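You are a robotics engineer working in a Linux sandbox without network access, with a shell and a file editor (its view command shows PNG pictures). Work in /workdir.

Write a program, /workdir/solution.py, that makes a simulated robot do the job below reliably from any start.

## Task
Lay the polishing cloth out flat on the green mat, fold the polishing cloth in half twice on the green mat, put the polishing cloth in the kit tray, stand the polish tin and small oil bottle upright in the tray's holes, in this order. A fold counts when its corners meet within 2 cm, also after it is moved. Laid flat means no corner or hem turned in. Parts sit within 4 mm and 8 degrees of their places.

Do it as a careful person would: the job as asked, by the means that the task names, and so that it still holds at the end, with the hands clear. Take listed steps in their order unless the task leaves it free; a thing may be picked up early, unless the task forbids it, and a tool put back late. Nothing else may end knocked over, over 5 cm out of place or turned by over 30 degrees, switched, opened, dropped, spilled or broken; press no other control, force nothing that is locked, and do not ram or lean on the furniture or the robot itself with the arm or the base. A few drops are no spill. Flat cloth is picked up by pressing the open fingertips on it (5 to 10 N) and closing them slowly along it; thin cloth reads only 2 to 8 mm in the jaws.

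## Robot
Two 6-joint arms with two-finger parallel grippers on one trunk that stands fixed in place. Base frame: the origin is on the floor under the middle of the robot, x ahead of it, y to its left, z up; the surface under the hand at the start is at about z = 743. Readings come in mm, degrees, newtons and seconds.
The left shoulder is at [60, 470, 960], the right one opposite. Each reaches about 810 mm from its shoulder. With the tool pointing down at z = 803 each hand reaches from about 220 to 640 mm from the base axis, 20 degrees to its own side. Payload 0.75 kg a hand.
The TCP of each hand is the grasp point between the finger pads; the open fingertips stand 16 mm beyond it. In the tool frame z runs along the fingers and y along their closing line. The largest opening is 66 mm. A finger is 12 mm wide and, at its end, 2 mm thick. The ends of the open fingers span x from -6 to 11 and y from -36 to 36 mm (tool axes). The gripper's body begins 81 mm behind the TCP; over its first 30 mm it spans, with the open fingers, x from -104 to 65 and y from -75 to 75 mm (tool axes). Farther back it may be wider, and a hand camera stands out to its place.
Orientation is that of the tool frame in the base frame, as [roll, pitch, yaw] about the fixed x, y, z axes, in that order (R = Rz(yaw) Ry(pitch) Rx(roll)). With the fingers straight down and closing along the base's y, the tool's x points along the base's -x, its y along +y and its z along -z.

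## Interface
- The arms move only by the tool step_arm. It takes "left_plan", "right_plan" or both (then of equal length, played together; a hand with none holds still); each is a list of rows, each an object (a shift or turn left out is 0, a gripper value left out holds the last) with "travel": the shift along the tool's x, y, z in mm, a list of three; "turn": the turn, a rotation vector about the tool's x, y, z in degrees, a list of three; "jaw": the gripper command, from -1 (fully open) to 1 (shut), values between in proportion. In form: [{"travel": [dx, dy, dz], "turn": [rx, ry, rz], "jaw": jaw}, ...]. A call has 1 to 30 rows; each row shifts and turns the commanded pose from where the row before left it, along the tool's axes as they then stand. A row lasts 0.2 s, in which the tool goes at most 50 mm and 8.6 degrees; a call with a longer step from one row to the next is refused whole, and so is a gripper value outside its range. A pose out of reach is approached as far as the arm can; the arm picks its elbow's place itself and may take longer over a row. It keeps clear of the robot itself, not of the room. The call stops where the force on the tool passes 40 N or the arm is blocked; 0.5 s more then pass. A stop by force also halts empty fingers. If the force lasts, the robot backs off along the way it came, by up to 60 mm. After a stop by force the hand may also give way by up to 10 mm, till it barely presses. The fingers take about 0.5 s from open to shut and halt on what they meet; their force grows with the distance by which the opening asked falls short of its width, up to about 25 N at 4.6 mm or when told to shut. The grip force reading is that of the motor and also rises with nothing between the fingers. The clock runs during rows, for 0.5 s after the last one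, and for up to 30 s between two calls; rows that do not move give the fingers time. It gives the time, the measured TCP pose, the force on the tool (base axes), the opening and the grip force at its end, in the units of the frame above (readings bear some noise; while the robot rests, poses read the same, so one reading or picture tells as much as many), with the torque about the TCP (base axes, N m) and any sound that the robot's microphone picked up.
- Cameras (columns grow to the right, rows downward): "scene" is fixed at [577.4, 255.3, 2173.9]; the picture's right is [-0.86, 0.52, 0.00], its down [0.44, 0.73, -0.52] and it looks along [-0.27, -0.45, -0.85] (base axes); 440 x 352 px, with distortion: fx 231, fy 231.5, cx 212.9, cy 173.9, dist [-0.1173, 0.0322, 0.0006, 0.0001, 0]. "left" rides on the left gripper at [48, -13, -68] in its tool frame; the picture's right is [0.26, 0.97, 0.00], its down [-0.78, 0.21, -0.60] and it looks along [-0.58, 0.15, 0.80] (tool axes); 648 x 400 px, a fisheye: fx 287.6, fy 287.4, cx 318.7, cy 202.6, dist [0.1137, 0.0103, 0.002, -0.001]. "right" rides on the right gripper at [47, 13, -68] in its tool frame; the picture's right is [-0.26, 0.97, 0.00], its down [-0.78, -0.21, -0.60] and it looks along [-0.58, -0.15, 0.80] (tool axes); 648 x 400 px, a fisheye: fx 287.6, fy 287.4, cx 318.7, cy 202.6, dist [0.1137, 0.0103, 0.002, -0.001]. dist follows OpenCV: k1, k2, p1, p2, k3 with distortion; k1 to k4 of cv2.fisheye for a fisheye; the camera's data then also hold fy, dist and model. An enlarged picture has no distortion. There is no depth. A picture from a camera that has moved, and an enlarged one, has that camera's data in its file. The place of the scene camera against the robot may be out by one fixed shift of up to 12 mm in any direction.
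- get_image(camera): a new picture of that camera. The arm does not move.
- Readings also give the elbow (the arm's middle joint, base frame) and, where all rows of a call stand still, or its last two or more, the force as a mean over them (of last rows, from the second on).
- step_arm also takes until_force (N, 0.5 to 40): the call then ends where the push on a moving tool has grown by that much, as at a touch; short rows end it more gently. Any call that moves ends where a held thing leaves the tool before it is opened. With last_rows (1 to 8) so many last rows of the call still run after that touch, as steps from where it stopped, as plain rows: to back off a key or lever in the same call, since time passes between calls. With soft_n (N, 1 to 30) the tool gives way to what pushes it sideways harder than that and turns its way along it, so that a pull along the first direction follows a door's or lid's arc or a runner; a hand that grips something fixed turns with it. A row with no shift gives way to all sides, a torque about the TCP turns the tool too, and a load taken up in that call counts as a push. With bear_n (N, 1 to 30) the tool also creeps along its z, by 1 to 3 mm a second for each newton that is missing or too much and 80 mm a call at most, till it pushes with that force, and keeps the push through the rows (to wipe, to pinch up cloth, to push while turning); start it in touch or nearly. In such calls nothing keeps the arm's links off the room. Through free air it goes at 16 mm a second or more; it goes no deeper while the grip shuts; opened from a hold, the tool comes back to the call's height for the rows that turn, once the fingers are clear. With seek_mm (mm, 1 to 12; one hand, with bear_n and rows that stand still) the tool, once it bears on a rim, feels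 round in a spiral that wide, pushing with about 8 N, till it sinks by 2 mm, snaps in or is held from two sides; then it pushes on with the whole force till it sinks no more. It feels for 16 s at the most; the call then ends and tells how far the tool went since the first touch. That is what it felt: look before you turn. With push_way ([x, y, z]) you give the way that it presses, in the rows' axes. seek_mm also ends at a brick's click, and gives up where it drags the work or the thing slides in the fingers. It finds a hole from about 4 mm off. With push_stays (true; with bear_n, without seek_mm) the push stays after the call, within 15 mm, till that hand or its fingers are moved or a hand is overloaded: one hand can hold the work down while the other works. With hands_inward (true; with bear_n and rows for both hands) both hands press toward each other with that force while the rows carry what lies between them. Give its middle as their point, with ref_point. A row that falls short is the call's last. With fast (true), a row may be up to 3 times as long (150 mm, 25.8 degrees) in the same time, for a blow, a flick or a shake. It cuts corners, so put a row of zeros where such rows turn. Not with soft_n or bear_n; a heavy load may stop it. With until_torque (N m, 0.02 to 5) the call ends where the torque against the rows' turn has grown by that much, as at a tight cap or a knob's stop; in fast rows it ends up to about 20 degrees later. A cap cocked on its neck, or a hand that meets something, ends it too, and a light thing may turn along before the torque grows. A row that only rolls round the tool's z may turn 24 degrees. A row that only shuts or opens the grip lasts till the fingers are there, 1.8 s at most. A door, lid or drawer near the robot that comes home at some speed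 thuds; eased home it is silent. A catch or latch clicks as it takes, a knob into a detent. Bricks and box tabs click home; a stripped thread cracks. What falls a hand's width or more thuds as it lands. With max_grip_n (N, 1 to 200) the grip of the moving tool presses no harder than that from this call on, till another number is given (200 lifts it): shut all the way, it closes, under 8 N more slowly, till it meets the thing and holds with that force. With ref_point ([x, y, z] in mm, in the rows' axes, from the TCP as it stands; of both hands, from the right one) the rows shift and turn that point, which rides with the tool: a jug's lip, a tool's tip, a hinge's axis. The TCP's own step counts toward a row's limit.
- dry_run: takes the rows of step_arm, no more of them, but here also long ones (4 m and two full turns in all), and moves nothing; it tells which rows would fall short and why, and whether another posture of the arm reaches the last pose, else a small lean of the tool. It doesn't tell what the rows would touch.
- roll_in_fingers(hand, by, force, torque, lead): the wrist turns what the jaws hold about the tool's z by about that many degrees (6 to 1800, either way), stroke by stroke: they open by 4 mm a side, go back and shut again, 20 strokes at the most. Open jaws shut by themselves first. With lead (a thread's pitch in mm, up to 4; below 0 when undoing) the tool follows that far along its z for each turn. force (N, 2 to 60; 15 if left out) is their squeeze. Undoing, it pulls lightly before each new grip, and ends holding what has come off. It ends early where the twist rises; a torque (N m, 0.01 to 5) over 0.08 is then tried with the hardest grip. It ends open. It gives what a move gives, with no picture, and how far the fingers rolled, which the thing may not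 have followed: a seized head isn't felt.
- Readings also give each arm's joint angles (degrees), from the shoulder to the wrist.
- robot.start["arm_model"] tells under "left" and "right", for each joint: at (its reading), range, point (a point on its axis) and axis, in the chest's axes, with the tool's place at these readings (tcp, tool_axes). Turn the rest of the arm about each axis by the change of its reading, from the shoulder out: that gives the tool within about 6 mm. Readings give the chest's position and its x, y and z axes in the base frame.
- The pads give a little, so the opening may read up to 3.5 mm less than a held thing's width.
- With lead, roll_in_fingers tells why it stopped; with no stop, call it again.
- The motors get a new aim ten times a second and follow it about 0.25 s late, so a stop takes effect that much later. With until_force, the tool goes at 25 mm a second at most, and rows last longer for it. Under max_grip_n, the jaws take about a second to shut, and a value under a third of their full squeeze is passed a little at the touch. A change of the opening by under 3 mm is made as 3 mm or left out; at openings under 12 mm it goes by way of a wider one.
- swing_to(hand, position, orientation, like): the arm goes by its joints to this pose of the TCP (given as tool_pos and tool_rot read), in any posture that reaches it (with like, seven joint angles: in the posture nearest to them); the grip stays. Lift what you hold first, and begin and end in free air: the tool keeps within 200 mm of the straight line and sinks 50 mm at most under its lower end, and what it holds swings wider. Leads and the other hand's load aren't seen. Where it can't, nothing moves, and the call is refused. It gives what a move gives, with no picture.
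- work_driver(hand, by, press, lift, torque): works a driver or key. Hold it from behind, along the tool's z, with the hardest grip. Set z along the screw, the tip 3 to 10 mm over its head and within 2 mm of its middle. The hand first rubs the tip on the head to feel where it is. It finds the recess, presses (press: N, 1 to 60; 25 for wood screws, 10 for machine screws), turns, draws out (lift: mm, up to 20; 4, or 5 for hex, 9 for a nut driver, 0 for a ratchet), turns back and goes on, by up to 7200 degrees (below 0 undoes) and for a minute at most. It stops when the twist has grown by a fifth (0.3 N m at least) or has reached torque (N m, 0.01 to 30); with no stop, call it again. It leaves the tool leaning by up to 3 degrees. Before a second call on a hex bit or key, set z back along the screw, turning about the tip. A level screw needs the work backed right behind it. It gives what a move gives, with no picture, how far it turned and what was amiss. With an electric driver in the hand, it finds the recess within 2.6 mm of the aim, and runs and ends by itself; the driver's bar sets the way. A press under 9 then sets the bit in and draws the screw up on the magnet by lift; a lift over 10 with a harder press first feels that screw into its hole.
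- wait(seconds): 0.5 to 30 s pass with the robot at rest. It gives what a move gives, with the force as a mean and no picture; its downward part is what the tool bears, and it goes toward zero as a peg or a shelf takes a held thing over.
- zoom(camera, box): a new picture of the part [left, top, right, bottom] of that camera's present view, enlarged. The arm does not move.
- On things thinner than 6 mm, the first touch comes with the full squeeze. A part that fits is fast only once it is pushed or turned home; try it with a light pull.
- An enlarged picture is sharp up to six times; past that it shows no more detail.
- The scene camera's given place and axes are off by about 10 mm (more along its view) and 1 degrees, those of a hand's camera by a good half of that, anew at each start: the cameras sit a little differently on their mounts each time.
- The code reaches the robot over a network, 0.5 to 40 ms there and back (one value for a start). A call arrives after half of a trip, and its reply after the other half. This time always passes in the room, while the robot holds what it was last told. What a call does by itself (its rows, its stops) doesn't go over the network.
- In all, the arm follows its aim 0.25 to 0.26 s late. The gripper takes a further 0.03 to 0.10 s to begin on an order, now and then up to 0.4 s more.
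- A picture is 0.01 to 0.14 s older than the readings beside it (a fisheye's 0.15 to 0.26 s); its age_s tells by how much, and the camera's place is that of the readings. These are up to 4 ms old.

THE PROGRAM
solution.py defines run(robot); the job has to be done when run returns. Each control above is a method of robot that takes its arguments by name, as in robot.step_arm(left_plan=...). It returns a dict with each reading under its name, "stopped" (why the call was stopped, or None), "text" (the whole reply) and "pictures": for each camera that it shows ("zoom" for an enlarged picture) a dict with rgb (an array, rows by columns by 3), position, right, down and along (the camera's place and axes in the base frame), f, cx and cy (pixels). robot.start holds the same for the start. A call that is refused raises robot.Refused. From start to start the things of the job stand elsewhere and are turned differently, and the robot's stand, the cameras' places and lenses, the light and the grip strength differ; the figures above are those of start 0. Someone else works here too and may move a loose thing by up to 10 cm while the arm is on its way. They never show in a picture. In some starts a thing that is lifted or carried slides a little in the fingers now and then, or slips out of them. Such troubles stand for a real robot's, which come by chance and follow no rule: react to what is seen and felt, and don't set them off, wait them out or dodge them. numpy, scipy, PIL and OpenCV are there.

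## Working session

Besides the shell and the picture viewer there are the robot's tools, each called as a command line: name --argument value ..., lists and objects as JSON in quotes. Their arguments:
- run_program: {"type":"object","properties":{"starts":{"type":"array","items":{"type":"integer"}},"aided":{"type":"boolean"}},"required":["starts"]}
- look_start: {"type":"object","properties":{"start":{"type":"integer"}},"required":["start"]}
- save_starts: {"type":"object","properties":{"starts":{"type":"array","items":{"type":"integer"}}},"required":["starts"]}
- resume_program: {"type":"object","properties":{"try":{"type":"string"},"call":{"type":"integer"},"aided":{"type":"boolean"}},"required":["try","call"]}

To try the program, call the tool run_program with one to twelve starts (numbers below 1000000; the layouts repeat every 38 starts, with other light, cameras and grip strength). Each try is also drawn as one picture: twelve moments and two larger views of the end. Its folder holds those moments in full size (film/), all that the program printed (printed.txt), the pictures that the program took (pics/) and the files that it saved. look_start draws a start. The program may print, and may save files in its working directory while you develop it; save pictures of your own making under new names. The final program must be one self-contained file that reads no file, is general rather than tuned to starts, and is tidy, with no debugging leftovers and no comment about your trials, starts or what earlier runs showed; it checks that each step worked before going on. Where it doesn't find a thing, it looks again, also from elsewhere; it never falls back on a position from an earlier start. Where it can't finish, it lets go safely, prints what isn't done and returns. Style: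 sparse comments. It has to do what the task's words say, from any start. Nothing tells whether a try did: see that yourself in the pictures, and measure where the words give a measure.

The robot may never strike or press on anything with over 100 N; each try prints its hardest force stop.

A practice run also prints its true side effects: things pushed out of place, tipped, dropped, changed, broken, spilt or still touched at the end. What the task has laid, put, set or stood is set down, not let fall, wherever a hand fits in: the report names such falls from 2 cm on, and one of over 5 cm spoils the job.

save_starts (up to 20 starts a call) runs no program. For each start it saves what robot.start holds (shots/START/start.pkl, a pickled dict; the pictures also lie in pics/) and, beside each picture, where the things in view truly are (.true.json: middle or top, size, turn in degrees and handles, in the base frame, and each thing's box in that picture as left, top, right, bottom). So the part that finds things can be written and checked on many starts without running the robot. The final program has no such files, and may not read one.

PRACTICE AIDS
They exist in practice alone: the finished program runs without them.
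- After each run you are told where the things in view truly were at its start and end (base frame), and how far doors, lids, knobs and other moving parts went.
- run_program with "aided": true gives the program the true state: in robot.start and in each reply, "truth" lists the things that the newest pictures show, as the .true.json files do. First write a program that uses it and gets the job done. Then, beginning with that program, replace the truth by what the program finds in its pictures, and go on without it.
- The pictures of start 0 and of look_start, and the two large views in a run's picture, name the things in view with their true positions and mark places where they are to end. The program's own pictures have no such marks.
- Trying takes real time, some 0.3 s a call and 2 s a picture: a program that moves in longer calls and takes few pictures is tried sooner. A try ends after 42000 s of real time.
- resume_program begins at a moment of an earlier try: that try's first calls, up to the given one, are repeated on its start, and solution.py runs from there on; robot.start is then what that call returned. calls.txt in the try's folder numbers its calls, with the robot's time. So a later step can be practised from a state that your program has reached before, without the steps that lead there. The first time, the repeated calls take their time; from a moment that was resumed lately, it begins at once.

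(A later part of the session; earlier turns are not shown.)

```bash
cd /workdir && ls && wc -l src/* && cat build.sh exp.sh && cat src/f_cloth.py
```

```text
__pycache__
build.sh
dev
exp.sh
mont.py
old
pics
runs
shots
solution.py
src
start0
summ.py
  152 src/a_geometry.py
  185 src/b_arm.py
  172 src/c_view.py
  357 src/d_rig.py
  196 src/e_clothsight.py
  441 src/f_cloth.py
  107 src/g_kitsight.py
  178 src/h_kit.py
 1788 total
#!/bin/bash
# joins the parts into dev/full.py
cd /workdir
python3 - <<'P'
import glob
open('dev/full.py','w').write('\n\n'.join(open(f).read() for f in sorted(glob.glob('src/*.py'))))
P
python3 -m py_compile dev/full.py
#!/bin/bash
# exp.sh file: solution.py = parts + hooks + experiment
cd /workdir; ./build.sh && cat dev/full.py dev/hook.py $1 > solution.py && python3 -m py_compile solution.py
# ---------------------------------------------------------------- handling the cloth

# a pinch: how far its middle lies inside the edge, the jaws' gap before and after, and the force on the mat
Bite = collections.namedtuple("Bite", "depth gap hold press")
HEM = Bite(2.5, 20.0, 0.0, 7.0)
TOP_LAYER = Bite(20.0, 30.0, 0.0, 4.0)
TWO_LAYERS = Bite(13.0, 60.0, 5.2, 3.5)
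ALL_LAYERS = Bite(9.0, 46.0, 0.0, 10.0)


def bar_poses(rows, grips):
    """Poses of hands that hold the ends of a line; rows: x, y, z, bearing, length, pitch."""
    rows = np.reshape(rows, (-1, 6))
    turns = rot_z(rows[:, 3]) @ turn_about(0, rows[:, 5])
    return {hand: frame(rows[:, :3] + SIDE[hand] * rows[:, 4:5] / 2 * turns[:, :, 0], turns @ grips[hand])
            for hand in HANDS}


class ClothWork:
    """Looks at the cloth, spreads it, folds it and packs it."""

    TRIES = 16
    # how far from a corner its hem is pinched
    EAR = 28.0
    # how far aside the first fold is laid, since the top layer falls back as the cloth is packed
    LEAD = 2.5
    # the way of a hem that is folded over: distance short of the other hem, height
    ARC = [(153, 232), (162, 162), (135, 135), (90, 92), (50, 50), (24, 26), (12, 9)]
    # the way of a crease that is laid down: distance from its place, height
    DESCENT = [(205, 180), (195, 160), (135, 125), (38, 30), (0, 11)]

    def __init__(self, rig):
        self.rig = rig
        self.arms = rig.arms
        self.extent = box_of((0, 0), MAT_HALF - 40)
        self.side = 1 if rig.front[1] > 0 else -1
        self.place = self.best_place()

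    def survey(self):
        """The cloth as both hands see it."""
        rig = self.rig
        for spare in (2, 1, 0):
            poses = {hand: arm.home for hand, arm in self.arms.items()}
            for hand in ("right", "left", "right"):
                pose = rig.lookout(hand, self.extent, partner=poses[OTHER[hand]])
                poses[hand] = poses[hand] if pose is None else pose
            rig.swing(poses, dict.fromkeys(HANDS, FULL_GAP))
            views = {hand: rig.look(hand) for hand in HANDS}
            centre = self.extent.mean(0)
            sheets = {hand: ClothMap(view, centre) for hand, view in views.items()}
            if min(sheet.area for sheet in sheets.values()) < 3000:
                self.extent = box_of(centre / 2, MAT_HALF + 60)
                continue
            aimed, self.extent = self.extent, hull_of(Patch(list(sheets.values())).ring, 15)
            missed = max(rig.hidden(hand, poses[hand][None], self.extent, self.arms[OTHER[hand]].goal) for hand in HANDS)
            if missed == 0 or norm(hull_of(aimed, 0) - self.extent).mean() < 25 or not spare:
                return Patch([ClothMap(rig.zoom(hand, views[hand], hull_of(sheet.points(), 25)), centre)
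                              for hand, sheet in sheets.items()])
        raise Failure("the polishing cloth was not found")

    def pinch_options(self, hand, point, inward, turn=0.0, tilt=None):
        """The poses for a pinch at a point with the jaws closing along inward, and their costs.

        The wrist is to have room for a turn afterwards. With a tilt asked for, the jaws keep square and level."""
        arm, yaw = self.arms[hand], bearing(inward) - 90
        skew, roll, leeway = (30, 1.5, 45) if tilt is None else (0, 0, 15)
        flips, skews, tilts = (a.ravel() for a in np.meshgrid([1, -1], np.arange(-skew, skew + 1, 10), np.arange(-42, 43, 6)))
        yaws = yaw + 90 * (1 - flips) + skews
        points = point + 4 * np.sign(tilts)[:, None] * heading(yaws)
        poses = frame(np.c_[points, 1 + 6 * np.abs(np.sin(np.radians(tilts)))],
                      rot_vec(at(roll * heading(yaw), 0)) @ rot_z(yaws) @ rot_y(180 - tilts))
        twists = wrap(yaws - arm.outward(point)) + np.c_[[0, turn + arm.outward(point) + SIDE[hand] * 55]]
        spare = arm.high[1] - arm.solve(poses)[:, 1]
        costs = ((flips * tilts - (tilt or 0)) / leeway) ** 2 + (skews / 35) ** 2 + ((twists / 160) ** 8).sum(0)
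        costs += (np.maximum(12 - spare, 0) / 16) ** 2
        ok = self.rig.clear_above(hand, poses) & (spare > 1.5)
        return poses[ok], costs[ok]

    def pair_option(self, aims):
        """The cost and the poses of the best pinch by both hands."""
        poses, costs = zip(*(self.pinch_options(hand, *aims[hand]) for hand in HANDS))
        left, right = (self.arms[hand].solve(T) for hand, T in zip(HANDS, poses))
        total = np.where(self.rig.apart({"left": left[:, None], "right": right}) > 10, np.add.outer(*costs), np.inf)
        if not np.isfinite(total).any():
            return np.inf, None
        return total.min(), {hand: T[i] for hand, T, i in zip(HANDS, poses, np.unravel_index(total.argmin(), total.shape))}

    def pinch(self, poses, edges, ways, bite):
        """Presses the open fingertips on hems and closes them; tells whether all hands hold some cloth.

        Each hand has a point of its edge and the way inward, or a corner and also the way along the hem.
        A hand that fails tries again with a deeper bite."""
        rig, empty, gap = self.rig, dict(poses), bite.gap

        def above(height):
            return {hand: shifted(T, height * UP) for hand, T in empty.items()}

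        rig.withdraw([hand for hand in HANDS if hand not in poses])
        rig.swing(above(65), dict.fromkeys(poses, gap))
        for deeper, roll in ((0, 0), (1, 3), (3, -3), (5, 1)):
            gap += deeper
            for hand, pose in empty.items():
                edge, inward = self.find_edge(hand, edges[hand], ways[hand]), ways[hand][0]
                options = frame(pose[:3, 3] + at(edge - edges[hand] + deeper / 2 * inward, 0),
                                rot_vec(at(-roll * perp(inward), 0)) @ pose[:3, :3] @ rot_y([0, 4, -4, 8, -8]))
                margins = self.arms[hand].margin(shifted(options, at(4 * inward, 0)))
                if margins.max() < -1:
                    raise Failure("a hem was out of reach")
                empty[hand], edges[hand] = options[np.argmax(np.minimum(margins, 2))], edge
            rig.move(above(16), 70, dict.fromkeys(empty, gap), rest=1, close=True)
            rig.trim(empty)
            rig.move(above(0), 30, close=True)
            self.scoop(empty, ways, gap, bite.hold, bite.press)
            empty = {hand: T for hand, T in empty.items() if self.arms[hand].gap < 0.9}
            if not empty:
                break
            rig.move({hand: shifted(self.arms[hand].target, -12 * UP) for hand in empty}, 50, close=True)
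            rig.jaws(empty, [14, gap])
            rig.move({hand: [above(12)[hand], above(55)[hand]] for hand in empty}, 80, close=True)
        return not empty and self.holding(poses)

    def scoop(self, poses, ways, gap, hold, press):
        """Closes the jaws on the mat with the inner fingers all but standing still, and lifts the hands a little."""
        rig, share = self.rig, np.arange(1, 13) / 12
        strides = {hand: at(0.4 * gap * T[:2, 1] * np.round(T[:2, 1] @ ways[hand][0]), 0) for hand, T in poses.items()}
        joints = {hand: self.arms[hand].solve(np.array([shifted(T, k * strides[hand]) for k in share])) for hand, T in poses.items()}
        rig.jaws(poses, [gap] * 2, [press / 2, press])
        rig.follow(joints, dict.fromkeys(poses, gap + (hold - gap) * share[1::2].repeat(2)), press)
        rig.jaws(poses, [hold] * 3, [press, press, 0])
        rig.move({hand: shifted(T, strides[hand] + 20 * UP) for hand, T in poses.items()}, 60, close=True)

    def stroke(self, poses, ends, inwards):
        """Pins the cloth with the inner fingertips, smooths it out with the outer ones, and presses these on the ends."""
        rig, ways = self.rig, {}
        gaps, rolls = np.r_[10:65:6, 64, 64, 64, 64], np.r_[8:3.2:10j, 3.2, 0.5, 0.5, 0.5]
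        for hand, T in poses.items():
            sense = np.sign(T[:2, 1] @ inwards[hand])
            turns = rot_vec(np.outer(sense * rolls, at(perp(T[:2, 1]), 0))) @ T[:3, :3]
            pin = at(ends[hand] + sense * (gaps[-1] + 4) * T[:2, 1], T[2, 3])
            ways[hand] = frame(pin - sense * gaps[:, None] / 2 * turns[:, :, 1], turns)

        def above(height, row=0):
            return {hand: shifted(way[row], height * UP) for hand, way in ways.items()}

        rig.swing(above(50), dict.fromkeys(ways, gaps[0]))
        rig.move(above(16), 70, rest=1, close=True)
        rig.trim(ways)
        rig.move(above(0), 30, close=True)
        rig.jaws(ways, [gaps[0]] * 2, [2.5, 5])
        rig.follow({hand: self.arms[hand].solve(way) for hand, way in ways.items()}, dict.fromkeys(ways, gaps), 5)
        rig.move(above(50, -1), 70, close=True)

    def smooth(self, corners, ways):
        """Strokes out the kinks that pinches leave beside two corners."""
        for ear, slant in ((self.EAR, 0), (7, 0.6)):
            ends = {hand: corners[hand] + ear * ways[hand][1] for hand in HANDS}
            inwards = {hand: unit([1, slant] @ ways[hand]) for hand in HANDS}
            _, poses = self.pair_option({hand: (ends[hand] + 36 * inwards[hand], inwards[hand]) for hand in HANDS})
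            if poses:
                self.stroke(poses, ends, inwards)

    def find_edge(self, hand, guess, ways):
        """The hem or corner below a hand, where its own camera shows it; else the guess."""
        sheet = ClothMap(self.rig.look(hand), guess)
        corner = sheet.corner(guess, ways, 20) if len(ways) == 2 else None
        guess = guess if corner is None else corner
        return guess + (sheet.border(guess + 24 * sum(ways[1:]), ways[0], 20) or 0) * ways[0]

    def holding(self, hands=HANDS):
        return all(0.3 < self.arms[hand].gap < 15 for hand in hands)

    def carry(self, ways, speed, ease=True):
        """Takes the hands along their ideal ways; tells whether they still hold the cloth."""
        poses = self.rig.steer(ways)
        for _ in range(5):
            stop = self.rig.move(poses, speed, ease=ease)
            # the robot also reports a loss where cloth merely settles in the jaws
            if "left the tool" not in stop or not self.holding(ways):
                break
            done = np.argmin(sum(norm((T - self.arms[hand].pose)[:, :3, 3]) for hand, T in poses.items()))
            poses = {hand: T[done:] for hand, T in poses.items()}
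        return not stop and self.holding(ways)

    def attempt(self, step, *arguments):
        """Runs a step and leaves the hands free, whatever comes of it; tells whether it worked."""
        try:
            return step(*arguments)
        except Failure as failure:
            print("Trying again:", failure)
            return False
        finally:
            self.let_down()

    def let_down(self):
        """Draws what the hands still hold out on the mat, and frees them."""
        holders = [hand for hand in HANDS if self.holding([hand])]
        shut = [hand for hand in HANDS if hand not in holders and self.arms[hand].gap < 15]
        if shut:
            self.rig.jaws(shut, [HEM.gap])
        if holders:
            self.rig.withdraw([hand for hand in HANDS if hand not in holders])
            points = np.array([self.arms[hand].target[:3, 3] for hand in holders])
            middle = points.mean(0)
            end = self.place + [np.ptp(points[:, 0]) / 2 - 90, 170 * np.mean([SIDE[hand] for hand in holders])]
            shift = at((end - middle[:2]) * min(middle[2] / 250, 1), 15 - middle[2])
            with contextlib.suppress(Failure):
                self.carry({hand: shifted(self.arms[hand].target, shift) for hand in holders}, 120)
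            self.release(holders, -np.eye(2)[0] * (middle[2] > 50))
        if holders or shut:
            self.extent = box_of((0, 0), MAT_HALF - 40)

    def release(self, hands, onward):
        """Opens the jaws, keeping the lower fingertip at its height, and draws them off the cloth."""
        rig = self.rig
        poses = {hand: self.arms[hand].target for hand in hands}
        gaps = np.array([14, 20, 26, 26, 26])
        rig.follow({hand: self.arms[hand].solve(np.array([shifted(T, at(onward * gap / 5, 1 + gap / 2 * abs(T[2, 1]))) for gap in gaps]))
                    for hand, T in poses.items()}, dict.fromkeys(hands, gaps))
        rig.move(rig.steer({hand: [shifted(self.arms[hand].target, at(26 * onward, z)) for z in (3, 60)] for hand in hands}), 70, close=True)

    def best_place(self):
        """The place on the mat for the open cloth's middle from which the hands best take its far corners."""
        free, wanted = MAT_HALF - CLOTH / 2 - [8, 16], self.rig.front - [15, 22 * self.side]

        def cost(place):
            options = [self.pinch_options(hand, place + [CLOTH / 2 + slack, SIDE[hand] * (CLOTH / 2 - self.EAR)], heading(180))
                       for hand in HANDS for slack in (-4, 8)]
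            return norm(place - wanted) / 100 + min(sum(costs.min(initial=5) for _, costs in options), 9)

        return min(np.clip(wanted, -free, free) + np.outer(np.arange(0, 90, 15), [0, -self.side]), key=cost)

    @property
    def bar(self):
        """The line between the hands, as a row for bar_poses."""
        left, right = (self.arms[hand].target[:3, 3] for hand in HANDS)
        return np.r_[(left + right) / 2, 90 + wrap(bearing(left - right) - 90), norm(left - right), 0]

    def hem_pinch(self, views, shunned, bite, flip):
        """The pinch of the best stretch of hem at both ends, how the hands sit on it, and its length.

        With flip, the cloth is to come down on its other face."""
        choices = []
        for spots in views:
            first, last, length, worth = spots.runs()
            fresh = np.prod([1 - 0.6 * (norm(spots.points - p) < 15) for p in [(1e3, 1e3), *shunned]], 0)
            ease = {hand: fresh * np.interp(norm(spots.points - arm.root), [590, 660, 715], [1, 0.85, 0])
                    for hand, arm in self.arms.items()}
            for sense, ends in ((1, (first, last)), (-1, (last, first)))[int(flip):]:
                turns = wrap(90 - bearing(spots.points[ends[0]] - spots.points[ends[1]]))
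                score = worth * ease["left"][ends[0]] * ease["right"][ends[1]] * np.interp(np.abs(turns), [0, 95, 120], [1, 0.85, 0])
                for _ in range(5):
                    k = np.argmax(score)
                    holds = {hand: spots.hold(i[k], sense * SIDE[hand]) for hand, i in zip(HANDS, ends)}
                    choices.append((score[k], sense, holds, length[k]))
                    score = score * (np.abs(first - first[k]) + np.abs(last - last[k]) > 8)
        for score, sense, holds, length in sorted(choices, key=lambda choice: -choice[0]):
            edges, ways = ({hand: hold[k] for hand, hold in holds.items()} for k in (0, 1))
            yaws = {hand: bearing(sense * perp(ways[hand][0])) for hand in HANDS}
            cost, poses = self.pair_option({
                hand: (edges[hand] + [bite.depth, self.EAR][:len(ways[hand])] @ ways[hand], ways[hand][0], wrap(90 - yaw))
                for hand, yaw in yaws.items()})
            if cost < 2.5 and score > 0.02:
                return (poses, edges, ways, bite), {hand: rot_z(-yaws[hand]) @ T[:3, :3] for hand, T in poses.items()}, length
        return None

    def lay_out(self, pinch, grips, length):
        """Hangs the cloth by a hem, draws that taut, and lays the cloth down toward the robot."""
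        if not self.pinch(*pinch):
            return False
        end = self.place - [CLOTH / 2 - 16, 0]
        first, span = self.bar, max(min(length, 270) - 20, self.bar[4] - 10)
        aside = max(abs(end[1] - arm.root[1]) for arm in self.arms.values()) - span / 2
        reach = np.sqrt(np.interp(span, [120, 250], [720, 755]) ** 2 - aside ** 2)
        start = np.array([min(end[0] + 410, self.arms["left"].root[0] + reach), end[1]])
        top = np.r_[start, CLOTH + 35, 90, span, 0]
        share = np.linspace(0, 1, 9)[1:, None] ** [1.8, 1, 0.7, 1, 1, 1]
        if not self.carry(bar_poses(first + share * (top - first), grips), 150):
            return False
        taut = span
        while span < taut + 10 and span < 400:
            span += 22
            if not self.carry(bar_poses([*top[:4], span, 0], grips), 60, False):
                return False
            taut = norm((self.arms["left"].pose - self.arms["right"].pose)[:3, 3])
        hang = np.hypot(CLOTH, CLOTH - min(taut + 20, CLOTH)) + max(taut - CLOTH, 0) / 2
        way = [(start[0] - 5, min(hang + 5, top[2]), 0), (start[0] - 100, hang - 45, 0), (end[0] + 55, 32, -35), (end[0], 11, -35)]
        if not self.carry(bar_poses([(x, end[1], z, 90, taut + 2, pitch) for x, z, pitch in way], grips), 110):
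            return False
        self.release(HANDS, np.array([-1.0, 0.0]))
        self.extent = box_of(self.place, [CLOTH / 2 + 15] * 2)
        return True

    def corner_pinch(self, views, shunned):
        """The best pinch by one hand, at a corner if there is one."""
        choices = []
        for spots, (hand, arm) in itertools.product(views, self.arms.items()):
            score = (0.02 + spots.grade) * (0.3 + ndimage.maximum_filter1d(spots.corner, 11, mode="wrap"))
            score *= np.prod([1 - 0.6 * (norm(spots.points - p) < 15) for p in [(1e3, 1e3), *shunned]], 0)
            score *= np.interp(norm(spots.points - arm.root), [400, 590, 700], [1, 0.9, 0])
            for i in np.argsort(-score)[:12:4]:
                poses, costs = self.pinch_options(hand, spots.points[i] + HEM.depth * spots.inward[i], spots.inward[i])
                if len(poses):
                    choices.append((score[i], hand, poses[np.argmin(costs)], spots.points[i], spots.inward[[i]]))
        if not choices:
            raise Failure("the polishing cloth is out of reach")
        return max(choices, key=lambda choice: choice[0])[1:]

    def trail(self, hand, pose, edge, ways, bite):
        """Hangs the cloth from one hand and draws it out along the mat, to bring other hems to light."""
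        if self.pinch({hand: pose}, {hand: edge}, {hand: ways}, bite):
            arm = self.arms[hand]
            points = [at(edge, 250), at(arm.root + 700 * unit(self.place + [40, 0] - arm.root), 440),
                      at(self.place + [-90, SIDE[hand] * 150], 75)]
            self.carry({hand: [hand_pose(p, arm.outward(p)) for p in points]}, 150)

    def unpack(self, patch, tray):
        """Takes the cloth out of the tray again, by its top layer."""
        corner = np.argmax(patch.hemmed + np.roll(patch.hemmed, 1))
        point = patch.centre + 0.55 * (patch.corners[corner] - patch.centre)
        inside = np.clip((apply(np.linalg.inv(tray), at(point, 0)) - WELL)[:2], 50 - WELL_HALF, WELL_HALF - 50)
        point = apply(tray, WELL + at(inside, TRAY_FLOOR + 5))
        hand = self.rig.nearer(point)
        yaw = self.arms[hand].outward(point)
        with self.rig.touching("tray"):
            self.trail(hand, hand_pose(point, yaw), point[:2], heading([yaw + 90]), TOP_LAYER)

    def spread(self, bite):
        """Works the cloth till it lies flat on the mat, beginning with this bite."""
        shunned, areas = [], []
        for attempt in range(self.TRIES):
            patch = self.survey()
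            is_open = patch.area > 0.93 * CLOTH ** 2 and patch.sides.min() > CLOTH - 20
            if is_open:
                for way in (heading(0), heading(180)):
                    self.attempt(self.smooth, *patch.hem_ends(way))
                patch = self.survey()
            flat = patch.unevenness < 1 + 0.03 * attempt
            if flat and (np.abs(patch.ring) < MAT_HALF + 3).all():
                return patch
            views = [Spots(*patch.sheets), Spots(*patch.sheets[::-1])]
            areas.append(patch.area / CLOTH ** 2)
            stuck = len(areas) > 2 and max(areas[-2:]) < min(areas[-3] + 0.04, 0.75)
            plan = None if stuck else self.hem_pinch(views, shunned, bite, is_open and not flat)
            if plan is None:
                plan = self.corner_pinch(views, shunned)
                self.attempt(self.trail, *plan, HEM)
                areas, shunned = [], [*shunned, plan[2]]
            elif self.attempt(self.lay_out, *plan):
                shunned = []
            else:
                areas, shunned = [], [*shunned, *plan[0][1].values()]
            bite = HEM
        raise Failure("the polishing cloth could not be laid flat")

    def corners_pinch(self, patch):
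        """The pinch of the open cloth's far corners, or else of its near ones."""
        for way in (heading(0), heading(180)):
            corners, ways = patch.hem_ends(way)
            _, poses = self.pair_option({hand: (corners[hand] + [HEM.depth, self.EAR] @ ways[hand], ways[hand][0]) for hand in HANDS})
            if poses:
                return poses, corners, ways
        raise Failure("the corners of the polishing cloth are out of reach")

    def fold_over(self, patch):
        """Takes two corners and lays them on the other two."""
        poses, corners, ways = self.corners_pinch(patch)
        if not self.pinch(poses, corners, ways, HEM):
            return False
        first, sense = self.bar, np.sign(ways["left"][0, 0])
        grips = {hand: rot_z(-first[3]) @ T[:3, :3] for hand, T in poses.items()}
        aside = sense * (first[:2] - np.mean(list(corners.values()), 0)) @ heading(first[3]) + sense * self.side * self.LEAD
        onward = sense * heading(0)
        end = np.clip(self.rig.front - [28, 30 * self.side], [97, 175] - MAT_HALF, MAT_HALF - [97, 175]) + CLOTH / 4 * onward

        def fold(arc, pitch, *pace):
            rows = [(*end + aside * perp(onward) - short * onward, z, bearing(sense * perp(onward)), first[4] - 1, sense * pitch)
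                    for short, z in arc]
            return self.carry(bar_poses(rows, grips), *pace)

        if not fold(self.ARC[:1], 0, 100):
            return False
        width = patch.sides[np.argmin(patch.inward @ onward)]
        end, onward = fit_end([ClothMap(self.rig.look(hand), end) for hand in HANDS], end, onward, width)
        if not fold(self.ARC[1:-1], 10, 90):
            return False
        self.rig.trim(HANDS)
        if not fold(self.ARC[-1:], 10, 40, False):
            return False
        self.release(HANDS, 0.4 * onward)
        ways = {hand: np.array([-onward, -sense * SIDE[hand] * perp(onward)]) for hand in HANDS}
        self.smooth({hand: end - width / 2 * ways[hand][1] for hand in HANDS}, ways)
        self.extent = box_of(end - CLOTH / 4 * onward, [CLOTH / 4 + 20, CLOTH / 2 + 20])
        return True

    def fold_hanging(self, patch):
        """Lifts the cloth by the ends of the crease, so that the halves hang side by side, and lays them down."""
        side = np.argmax(self.side * patch.inward[:, 1])
        lengthwise = perp(unit(patch.inward[side - 1] - patch.inward[side - 3]))
        edges, ways = ({hand: values[side - 2 + SIDE[hand]] for hand in HANDS} for values in (patch.middles, patch.inward[:, None]))
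        _, poses = self.pair_option({hand: (edges[hand] + TWO_LAYERS.depth * ways[hand][0],
                                            lengthwise, -90 * self.side, self.side * 24 + SIDE[hand] * 12) for hand in HANDS})
        if not poses or not self.pinch(poses, edges, ways, TWO_LAYERS):
            return False
        first = self.bar
        grips = {hand: rot_z(-first[3]) @ T[:3, :3] for hand, T in poses.items()}
        centre, turn = self.rig.front + [10, -35 * self.side], 20 * self.side
        rows = [(*centre + (short - CLOTH / 4 + 16) * heading(turn), z, 90 + turn, first[4] + 1, -35) for short, z in self.DESCENT]
        for row in ((*first[:2], 185, *first[3:]), rows[0]):
            if not self.carry(bar_poses(row, grips), 90):
                return False
            self.rig.pause(1.0)
        if not self.carry(bar_poses(rows[1:], grips), 60):
            return False
        self.release(HANDS, -1.5 * heading(turn))
        self.extent = box_of(centre, [CLOTH / 4 + 30] * 2)
        return True

    def pack(self, patch, tray):
        """Draws the folded cloth by the middle of its last fold over the tray's rim into the well."""
        rig, well = self.rig, apply(tray, WELL)[:2]
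        hand = rig.nearer(well)
        side = np.argmax(patch.inward[:, 0])
        edge, inward = patch.middles[side], patch.inward[side]
        poses, costs = self.pinch_options(hand, edge + ALL_LAYERS.depth * inward, inward, 90, 0)
        if not len(poses) or not self.pinch({hand: poses[np.argmin(costs)]}, {hand: edge}, {hand: inward[None]}, ALL_LAYERS):
            return False
        grip = rot_z(-bearing(-inward)) @ self.arms[hand].target[:3, :3]
        across = tray[:2, 1] * np.sign(tray[:2, 1] @ (well - patch.centre))
        bends = np.array([patch.centre, patch.centre - 70 * inward, well - 0.85 * norm(well - patch.centre) * across, well - 120 * across, well])
        track = BPoly(bends[:, None], [0, 1])
        share = np.linspace(0, 1, 12)[1:]
        ahead = unit(track(share, 1))
        points = track(share) + (norm(edge - patch.centre) - 24) * ahead
        runs, marks = (points - points[-1]) @ across, [-450, -255, -175, -60, 0]
        heights = np.interp(runs, marks, [30, 57, 105, 100, TRAY_FLOOR + 16])
        # with the fingertips leading, the layers stay equally taut
        pitches = np.interp(runs, marks, [-15, -35, -35, -35, -15])
        with rig.touching("tray"):
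            laid = self.carry({hand: frame(np.c_[points, heights], rot_z(bearing(ahead)) @ rot_y(pitches) @ grip)}, 120)
            self.release([hand], 0.4 * across)
        return laid
```

```bash
cd /workdir && cat src/e_clothsight.py
```

```text
# ---------------------------------------------------------------- seeing the cloth

class ClothMap:
    """A view laid onto the mat's plane at 1 mm a pixel, with the cloth and its hem marked."""

    HALF = 360
    LEVEL = 2.0

    def __init__(self, view, centre=(0, 0)):
        self.view = view
        self.origin = np.round(centre[:2]) - self.HALF
        places = np.moveaxis(np.mgrid[:2 * self.HALF, :2 * self.HALF], 0, -1) + self.origin
        pixels = view.project(np.dstack([places, np.full(places.shape[:2], self.LEVEL)])).astype(np.float32)
        layers = np.dstack([view.over_red, view.over_blue, view.light]).astype(np.float32)
        self.over_red, self.over_blue, self.light = cv2.split(cv2.remap(layers, pixels, None, cv2.INTER_LINEAR))
        warm = (self.over_blue - self.over_red > 0.72) & (self.over_red < 0.1) & (self.light > 2.9)
        yellow = warm & (self.over_blue > 0.85) & (self.over_red > -0.35)
        wood = grow(shrink((self.over_blue + 0.8 * self.over_red < 0.43) & (self.over_red < -0.05), 3), 3)
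        labels, count = ndimage.label(warm & ~wood & grow(yellow, 9))
        votes = np.bincount(labels[yellow], minlength=count + 1)
        self.cloth = (votes > max(150, 0.02 * votes.max()))[labels]
        self.bare = ~self.cloth & (self.light > 2.9) & ((self.over_red > 0.3) | (self.light > 4.3))
        self.area = self.cloth.sum()
        redness = -self.over_red / np.maximum(self.over_blue - self.over_red, 0.5)
        self.redness = redness - (np.median(redness[self.cloth]) if self.area else 0)
        self.hem = np.clip((self.redness - 0.05) / 0.12, 0, 1) * grow(self.cloth, 1)

    def sample(self, layer, points):
        index = np.moveaxis(np.asarray(points) - self.origin, -1, 0)
        return ndimage.map_coordinates(np.asarray(layer, np.float32), index, order=1)

    def points(self):
        return np.argwhere(self.cloth) + self.origin

    def outline(self):
        """The outline at 1 mm steps, anticlockwise, with its inward normals."""
        contours, _ = cv2.findContours(self.cloth.astype(np.uint8), cv2.RETR_EXTERNAL, cv2.CHAIN_APPROX_NONE)
        ring = max(contours, key=cv2.contourArea)[:, 0, ::-1].astype(np.float32)
        ring = ring if cv2.contourArea(ring, True) > 0 else ring[::-1]
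        ring = ndimage.gaussian_filter1d(ring, 1.2, axis=0, mode="wrap")
        run = np.r_[0, np.cumsum(norm(np.diff(ring, axis=0)))]
        ring = np.stack([np.interp(np.arange(run[-1]), run, c) for c in ring.T], 1) + self.origin
        return ring, perp(unit(np.roll(ring, -4, 0) - np.roll(ring, 4, 0)))

    def edges(self):
        """The points of the outline that have bare ground beside them, with their inward normals."""
        if self.area < 500:
            return np.zeros((2, 0, 2))
        ring, normals = self.outline()
        free = self.sample(self.bare, ring - 5 * normals) > 0.5
        return ring[free], normals[free]

    def border(self, point, inward, reach):
        """How far inward of a point the edge runs that faces this way near it; or None."""
        ring, normals = self.edges()
        depths = (ring - point) @ inward
        near = (np.abs((ring - point) @ perp(inward)) < 14) & (np.abs(depths) < reach) & (normals @ inward > 0.75)
        return np.median(depths[near]) if near.sum() > 8 else None

    def corner(self, guess, ways, reach):
        """The corner near a guess whose hems run along these two ways; or None."""
        for span in (reach + 20, 24):
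            offsets = [self.border(guess + span * other, way, reach) for way, other in (ways, ways[::-1])]
            if None in offsets:
                return None
            guess = guess + np.dot(offsets, ways)
        return guess


def fit_end(sheets, middle, onward, width):
    """The middle and the outward way of the cloth's lying end, found from rough ones."""
    ring, normals = (np.vstack(parts) for parts in zip(*(sheet.edges() for sheet in sheets)))
    run = np.arange(8, 60, 4)
    edges = [(cKDTree(ring[normals @ inward > 0.8]), np.stack(np.broadcast_arrays(*points), 1)) for side in (-1, 1)
             for inward, points in ((-onward, (0, side * (width / 2 - 1.4 * run))), (-side * perp(onward), (-run, side * width / 2)))]

    def score(ends, step):
        axes = np.stack([heading(ends[:, 2]), heading(ends[:, 2] + 90)], 1)
        misses = np.hstack([tree.query(ends[:, None, :2] + points @ axes)[0] for tree, points in edges])
        return np.exp(-(misses / (step + 4)) ** 2).mean(1)

    end, quality = climb(score, np.r_[middle, bearing(onward)], [1, 1, 60 / width], [16, 8, 4, 2, 1, 0.5])
    if quality < 0.25:
        raise Failure("the cloth's other end was not seen")
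    return end[:2], heading(end[2])


class Spots:
    """Places along a map's outline, graded by how likely a pinch there takes one hem alone."""

    PITCH = 4

    def __init__(self, sheet, other):
        self.sheet = sheet
        self.openness = min(sheet.area, other.area) / CLOTH ** 2
        ring, inward = sheet.outline()
        depths = np.arange(1, 5)[:, None, None]

        def nearby(values, size=13):
            return ndimage.uniform_filter1d(values.astype(float), size, mode="wrap")

        def angle(near, far):
            ahead, behind = (np.roll(ring, far * s, 0) - np.roll(ring, near * s, 0) for s in (-1, 1))
            return (bearing(behind) - bearing(ahead)) % 360

        hem = sheet.sample(sheet.hem, ring + depths * inward).max(0)
        bare = sheet.sample(sheet.bare, ring - (2 * depths + 4) * inward).mean(0)
        creases = np.clip(np.hypot(*np.gradient(blur(sheet.light, 1.0))) / 0.06 - 0.5, 0, 1)
        flaws = sheet.sample(np.where(sheet.cloth, np.maximum(sheet.hem, creases), 1),
                             ring + np.arange(8, 24, 2)[:, None, None] * inward).mean(0)
        raised = cKDTree(other.outline()[0]).query(ring)[0]
        grade = nearby(hem) * nearby(bare) * np.exp(-3 * nearby(flaws) - ((angle(0, 12) - 178) / 50) ** 2)
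        grade *= (0.25 + 0.75 * np.exp(-(nearby(raised) / 5) ** 2)) * (1 - nearby(other.sample(other.bare, ring + 5 * inward)))
        corner = nearby(hem, 41) * np.exp(-((angle(4, 18) - 88) / 30) ** 2)
        notch = np.clip((angle(2, 14) - 200) / 70, 0, 0.85)
        self.points, self.inward, self.hem, self.grade, self.corner, self.notch = (
            a[::self.PITCH] for a in (ring, inward, nearby(hem, 5), grade, corner, notch))

    def hold(self, index, sense):
        """A spot and the way inward; or the corner just behind it, and also the way along the hem."""
        point, inward = self.points[index], self.inward[index]
        ways = np.array([inward, -sense * perp(inward)])
        behind = self.corner.take(index - sense * np.arange(13), mode="wrap")
        beside = self.grade.take(index - sense * (np.argmax(behind) - 7), mode="wrap")
        cornered = behind.max() > 0.4 and beside > 0.5 * self.grade[index]
        corner = self.sheet.corner(point - np.argmax(behind) * self.PITCH * ways[1], ways, 10) if cornered else None
        return (point, ways[:1]) if corner is None else (corner, ways)

    def runs(self):
        """Pairs of spots that may share a hem: their indices, their distance along it, and their worth."""
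        count = len(self.points)
        first = np.arange(count)[:, None]
        steps = np.arange(min(count // 2, 380 // self.PITCH))
        last = (first + steps) % count
        hem = np.cumsum(self.hem[last], 1) / (steps + 1)
        breaks = np.roll(np.maximum.accumulate(np.maximum(self.corner, self.notch)[last] * (steps > 2), 1), 2, 1)
        length = np.broadcast_to(steps * self.PITCH, last.shape)
        worth = np.interp(length, [90, 200, 245, 270, 310, 380], [0, 0.6, 0.8, 1, 1, 0.6])
        worth *= np.abs(hem) ** 1.5 * (1 - breaks) * np.sqrt(np.abs(self.grade[first] * self.grade[last]))
        worth *= np.minimum(norm(self.points[last] - self.points[first]) / (length + 1), 1) ** (14 * max(self.openness - 0.27, 0))
        return np.broadcast_to(first, last.shape).ravel(), last.ravel(), length.ravel(), worth.ravel()


class Patch:
    """The cloth as a four-sided patch, from maps that share their origin."""

    def __init__(self, sheets):
        whole = copy.copy(sheets[0])
        whole.cloth = np.any([sheet.cloth for sheet in sheets], 0)
        whole.cloth &= ~np.any([shrink(sheet.bare, 1) for sheet in sheets], 0)
        whole.hem = np.max([sheet.hem for sheet in sheets], 0)
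        ring, inward = whole.outline()
        box = cv2.boxPoints(cv2.minAreaRect(ring.astype(np.float32)))
        self.corners = box[np.argsort(bearing(box - box.mean(0)))].astype(float)
        for _ in range(2):
            nearest = np.argmin(self.depths(ring), 1)
            if np.bincount(nearest, minlength=4).min() > 20:
                lines = np.array([cv2.fitLine(ring[nearest == side].astype(np.float32), cv2.DIST_L1, 0, 0.01, 0.01)[:, 0]
                                  for side in range(4)], float)
                lines = np.c_[perp(lines[:, :2]), -(perp(lines[:, :2]) * lines[:, 2:]).sum(1)]
                meets = np.cross(np.roll(lines, 1, 0), lines)
                if np.abs(meets[:, 2]).min() > 0.7:
                    self.corners = meets[:, :2] / meets[:, 2:]
        self.sheets = sheets
        self.ring = ring
        self.centre = self.corners.mean(0)
        self.middles = (np.roll(self.corners, -1, 0) + self.corners) / 2
        self.middles += np.diag(self.depths(ring[cKDTree(ring).query(self.middles)[1]]))[:, None] * self.inward
        self.sides = norm(np.roll(self.corners, -1, 0) - self.corners)
        self.area = whole.cloth.sum()
        self.blunt = cKDTree(ring).query(self.corners)[0]
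        self.ragged = np.abs(self.depths(ring).min(1)).max()
        hem = whole.sample(whole.hem, ring + np.arange(0, 6)[:, None, None] * inward).max(0) > 0.4
        self.hemmed = np.bincount(nearest, hem, 4) / (np.bincount(nearest, minlength=4) + 1e-9)
        strays = np.sort(self.depths(np.argwhere(whole.cloth & (whole.hem > 0.7)) + whole.origin).min(1))
        self.stray = strays[-15] if len(strays) > 15 else 0.0

    @property
    def inward(self):
        return perp(unit(np.roll(self.corners, -1, 0) - self.corners))

    def hem_ends(self, way):
        """For each hand, its corner of the side that faces this way, and the ways inward and along the side."""
        side = np.argmin(self.inward @ way)
        corners = dict(zip(HANDS, sorted(self.corners[[side, side - 3]], key=lambda corner: -corner[1])))
        return corners, {hand: np.array([self.inward[side], unit(corners[OTHER[hand]] - corners[hand])]) for hand in HANDS}

    def depths(self, points):
        """How far inside each of the sides the points lie."""
        return ((points[:, None] - self.corners) * self.inward).sum(-1)

    @property
    def unevenness(self):
        """Below 1 if the cloth lies open with no corner or hem turned in."""
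        return max((CLOTH - self.sides.min()) / 14, self.blunt.max() / 11, self.ragged / 14,
                   (1 - self.hemmed.min()) / 0.12, self.stray / 13)
```

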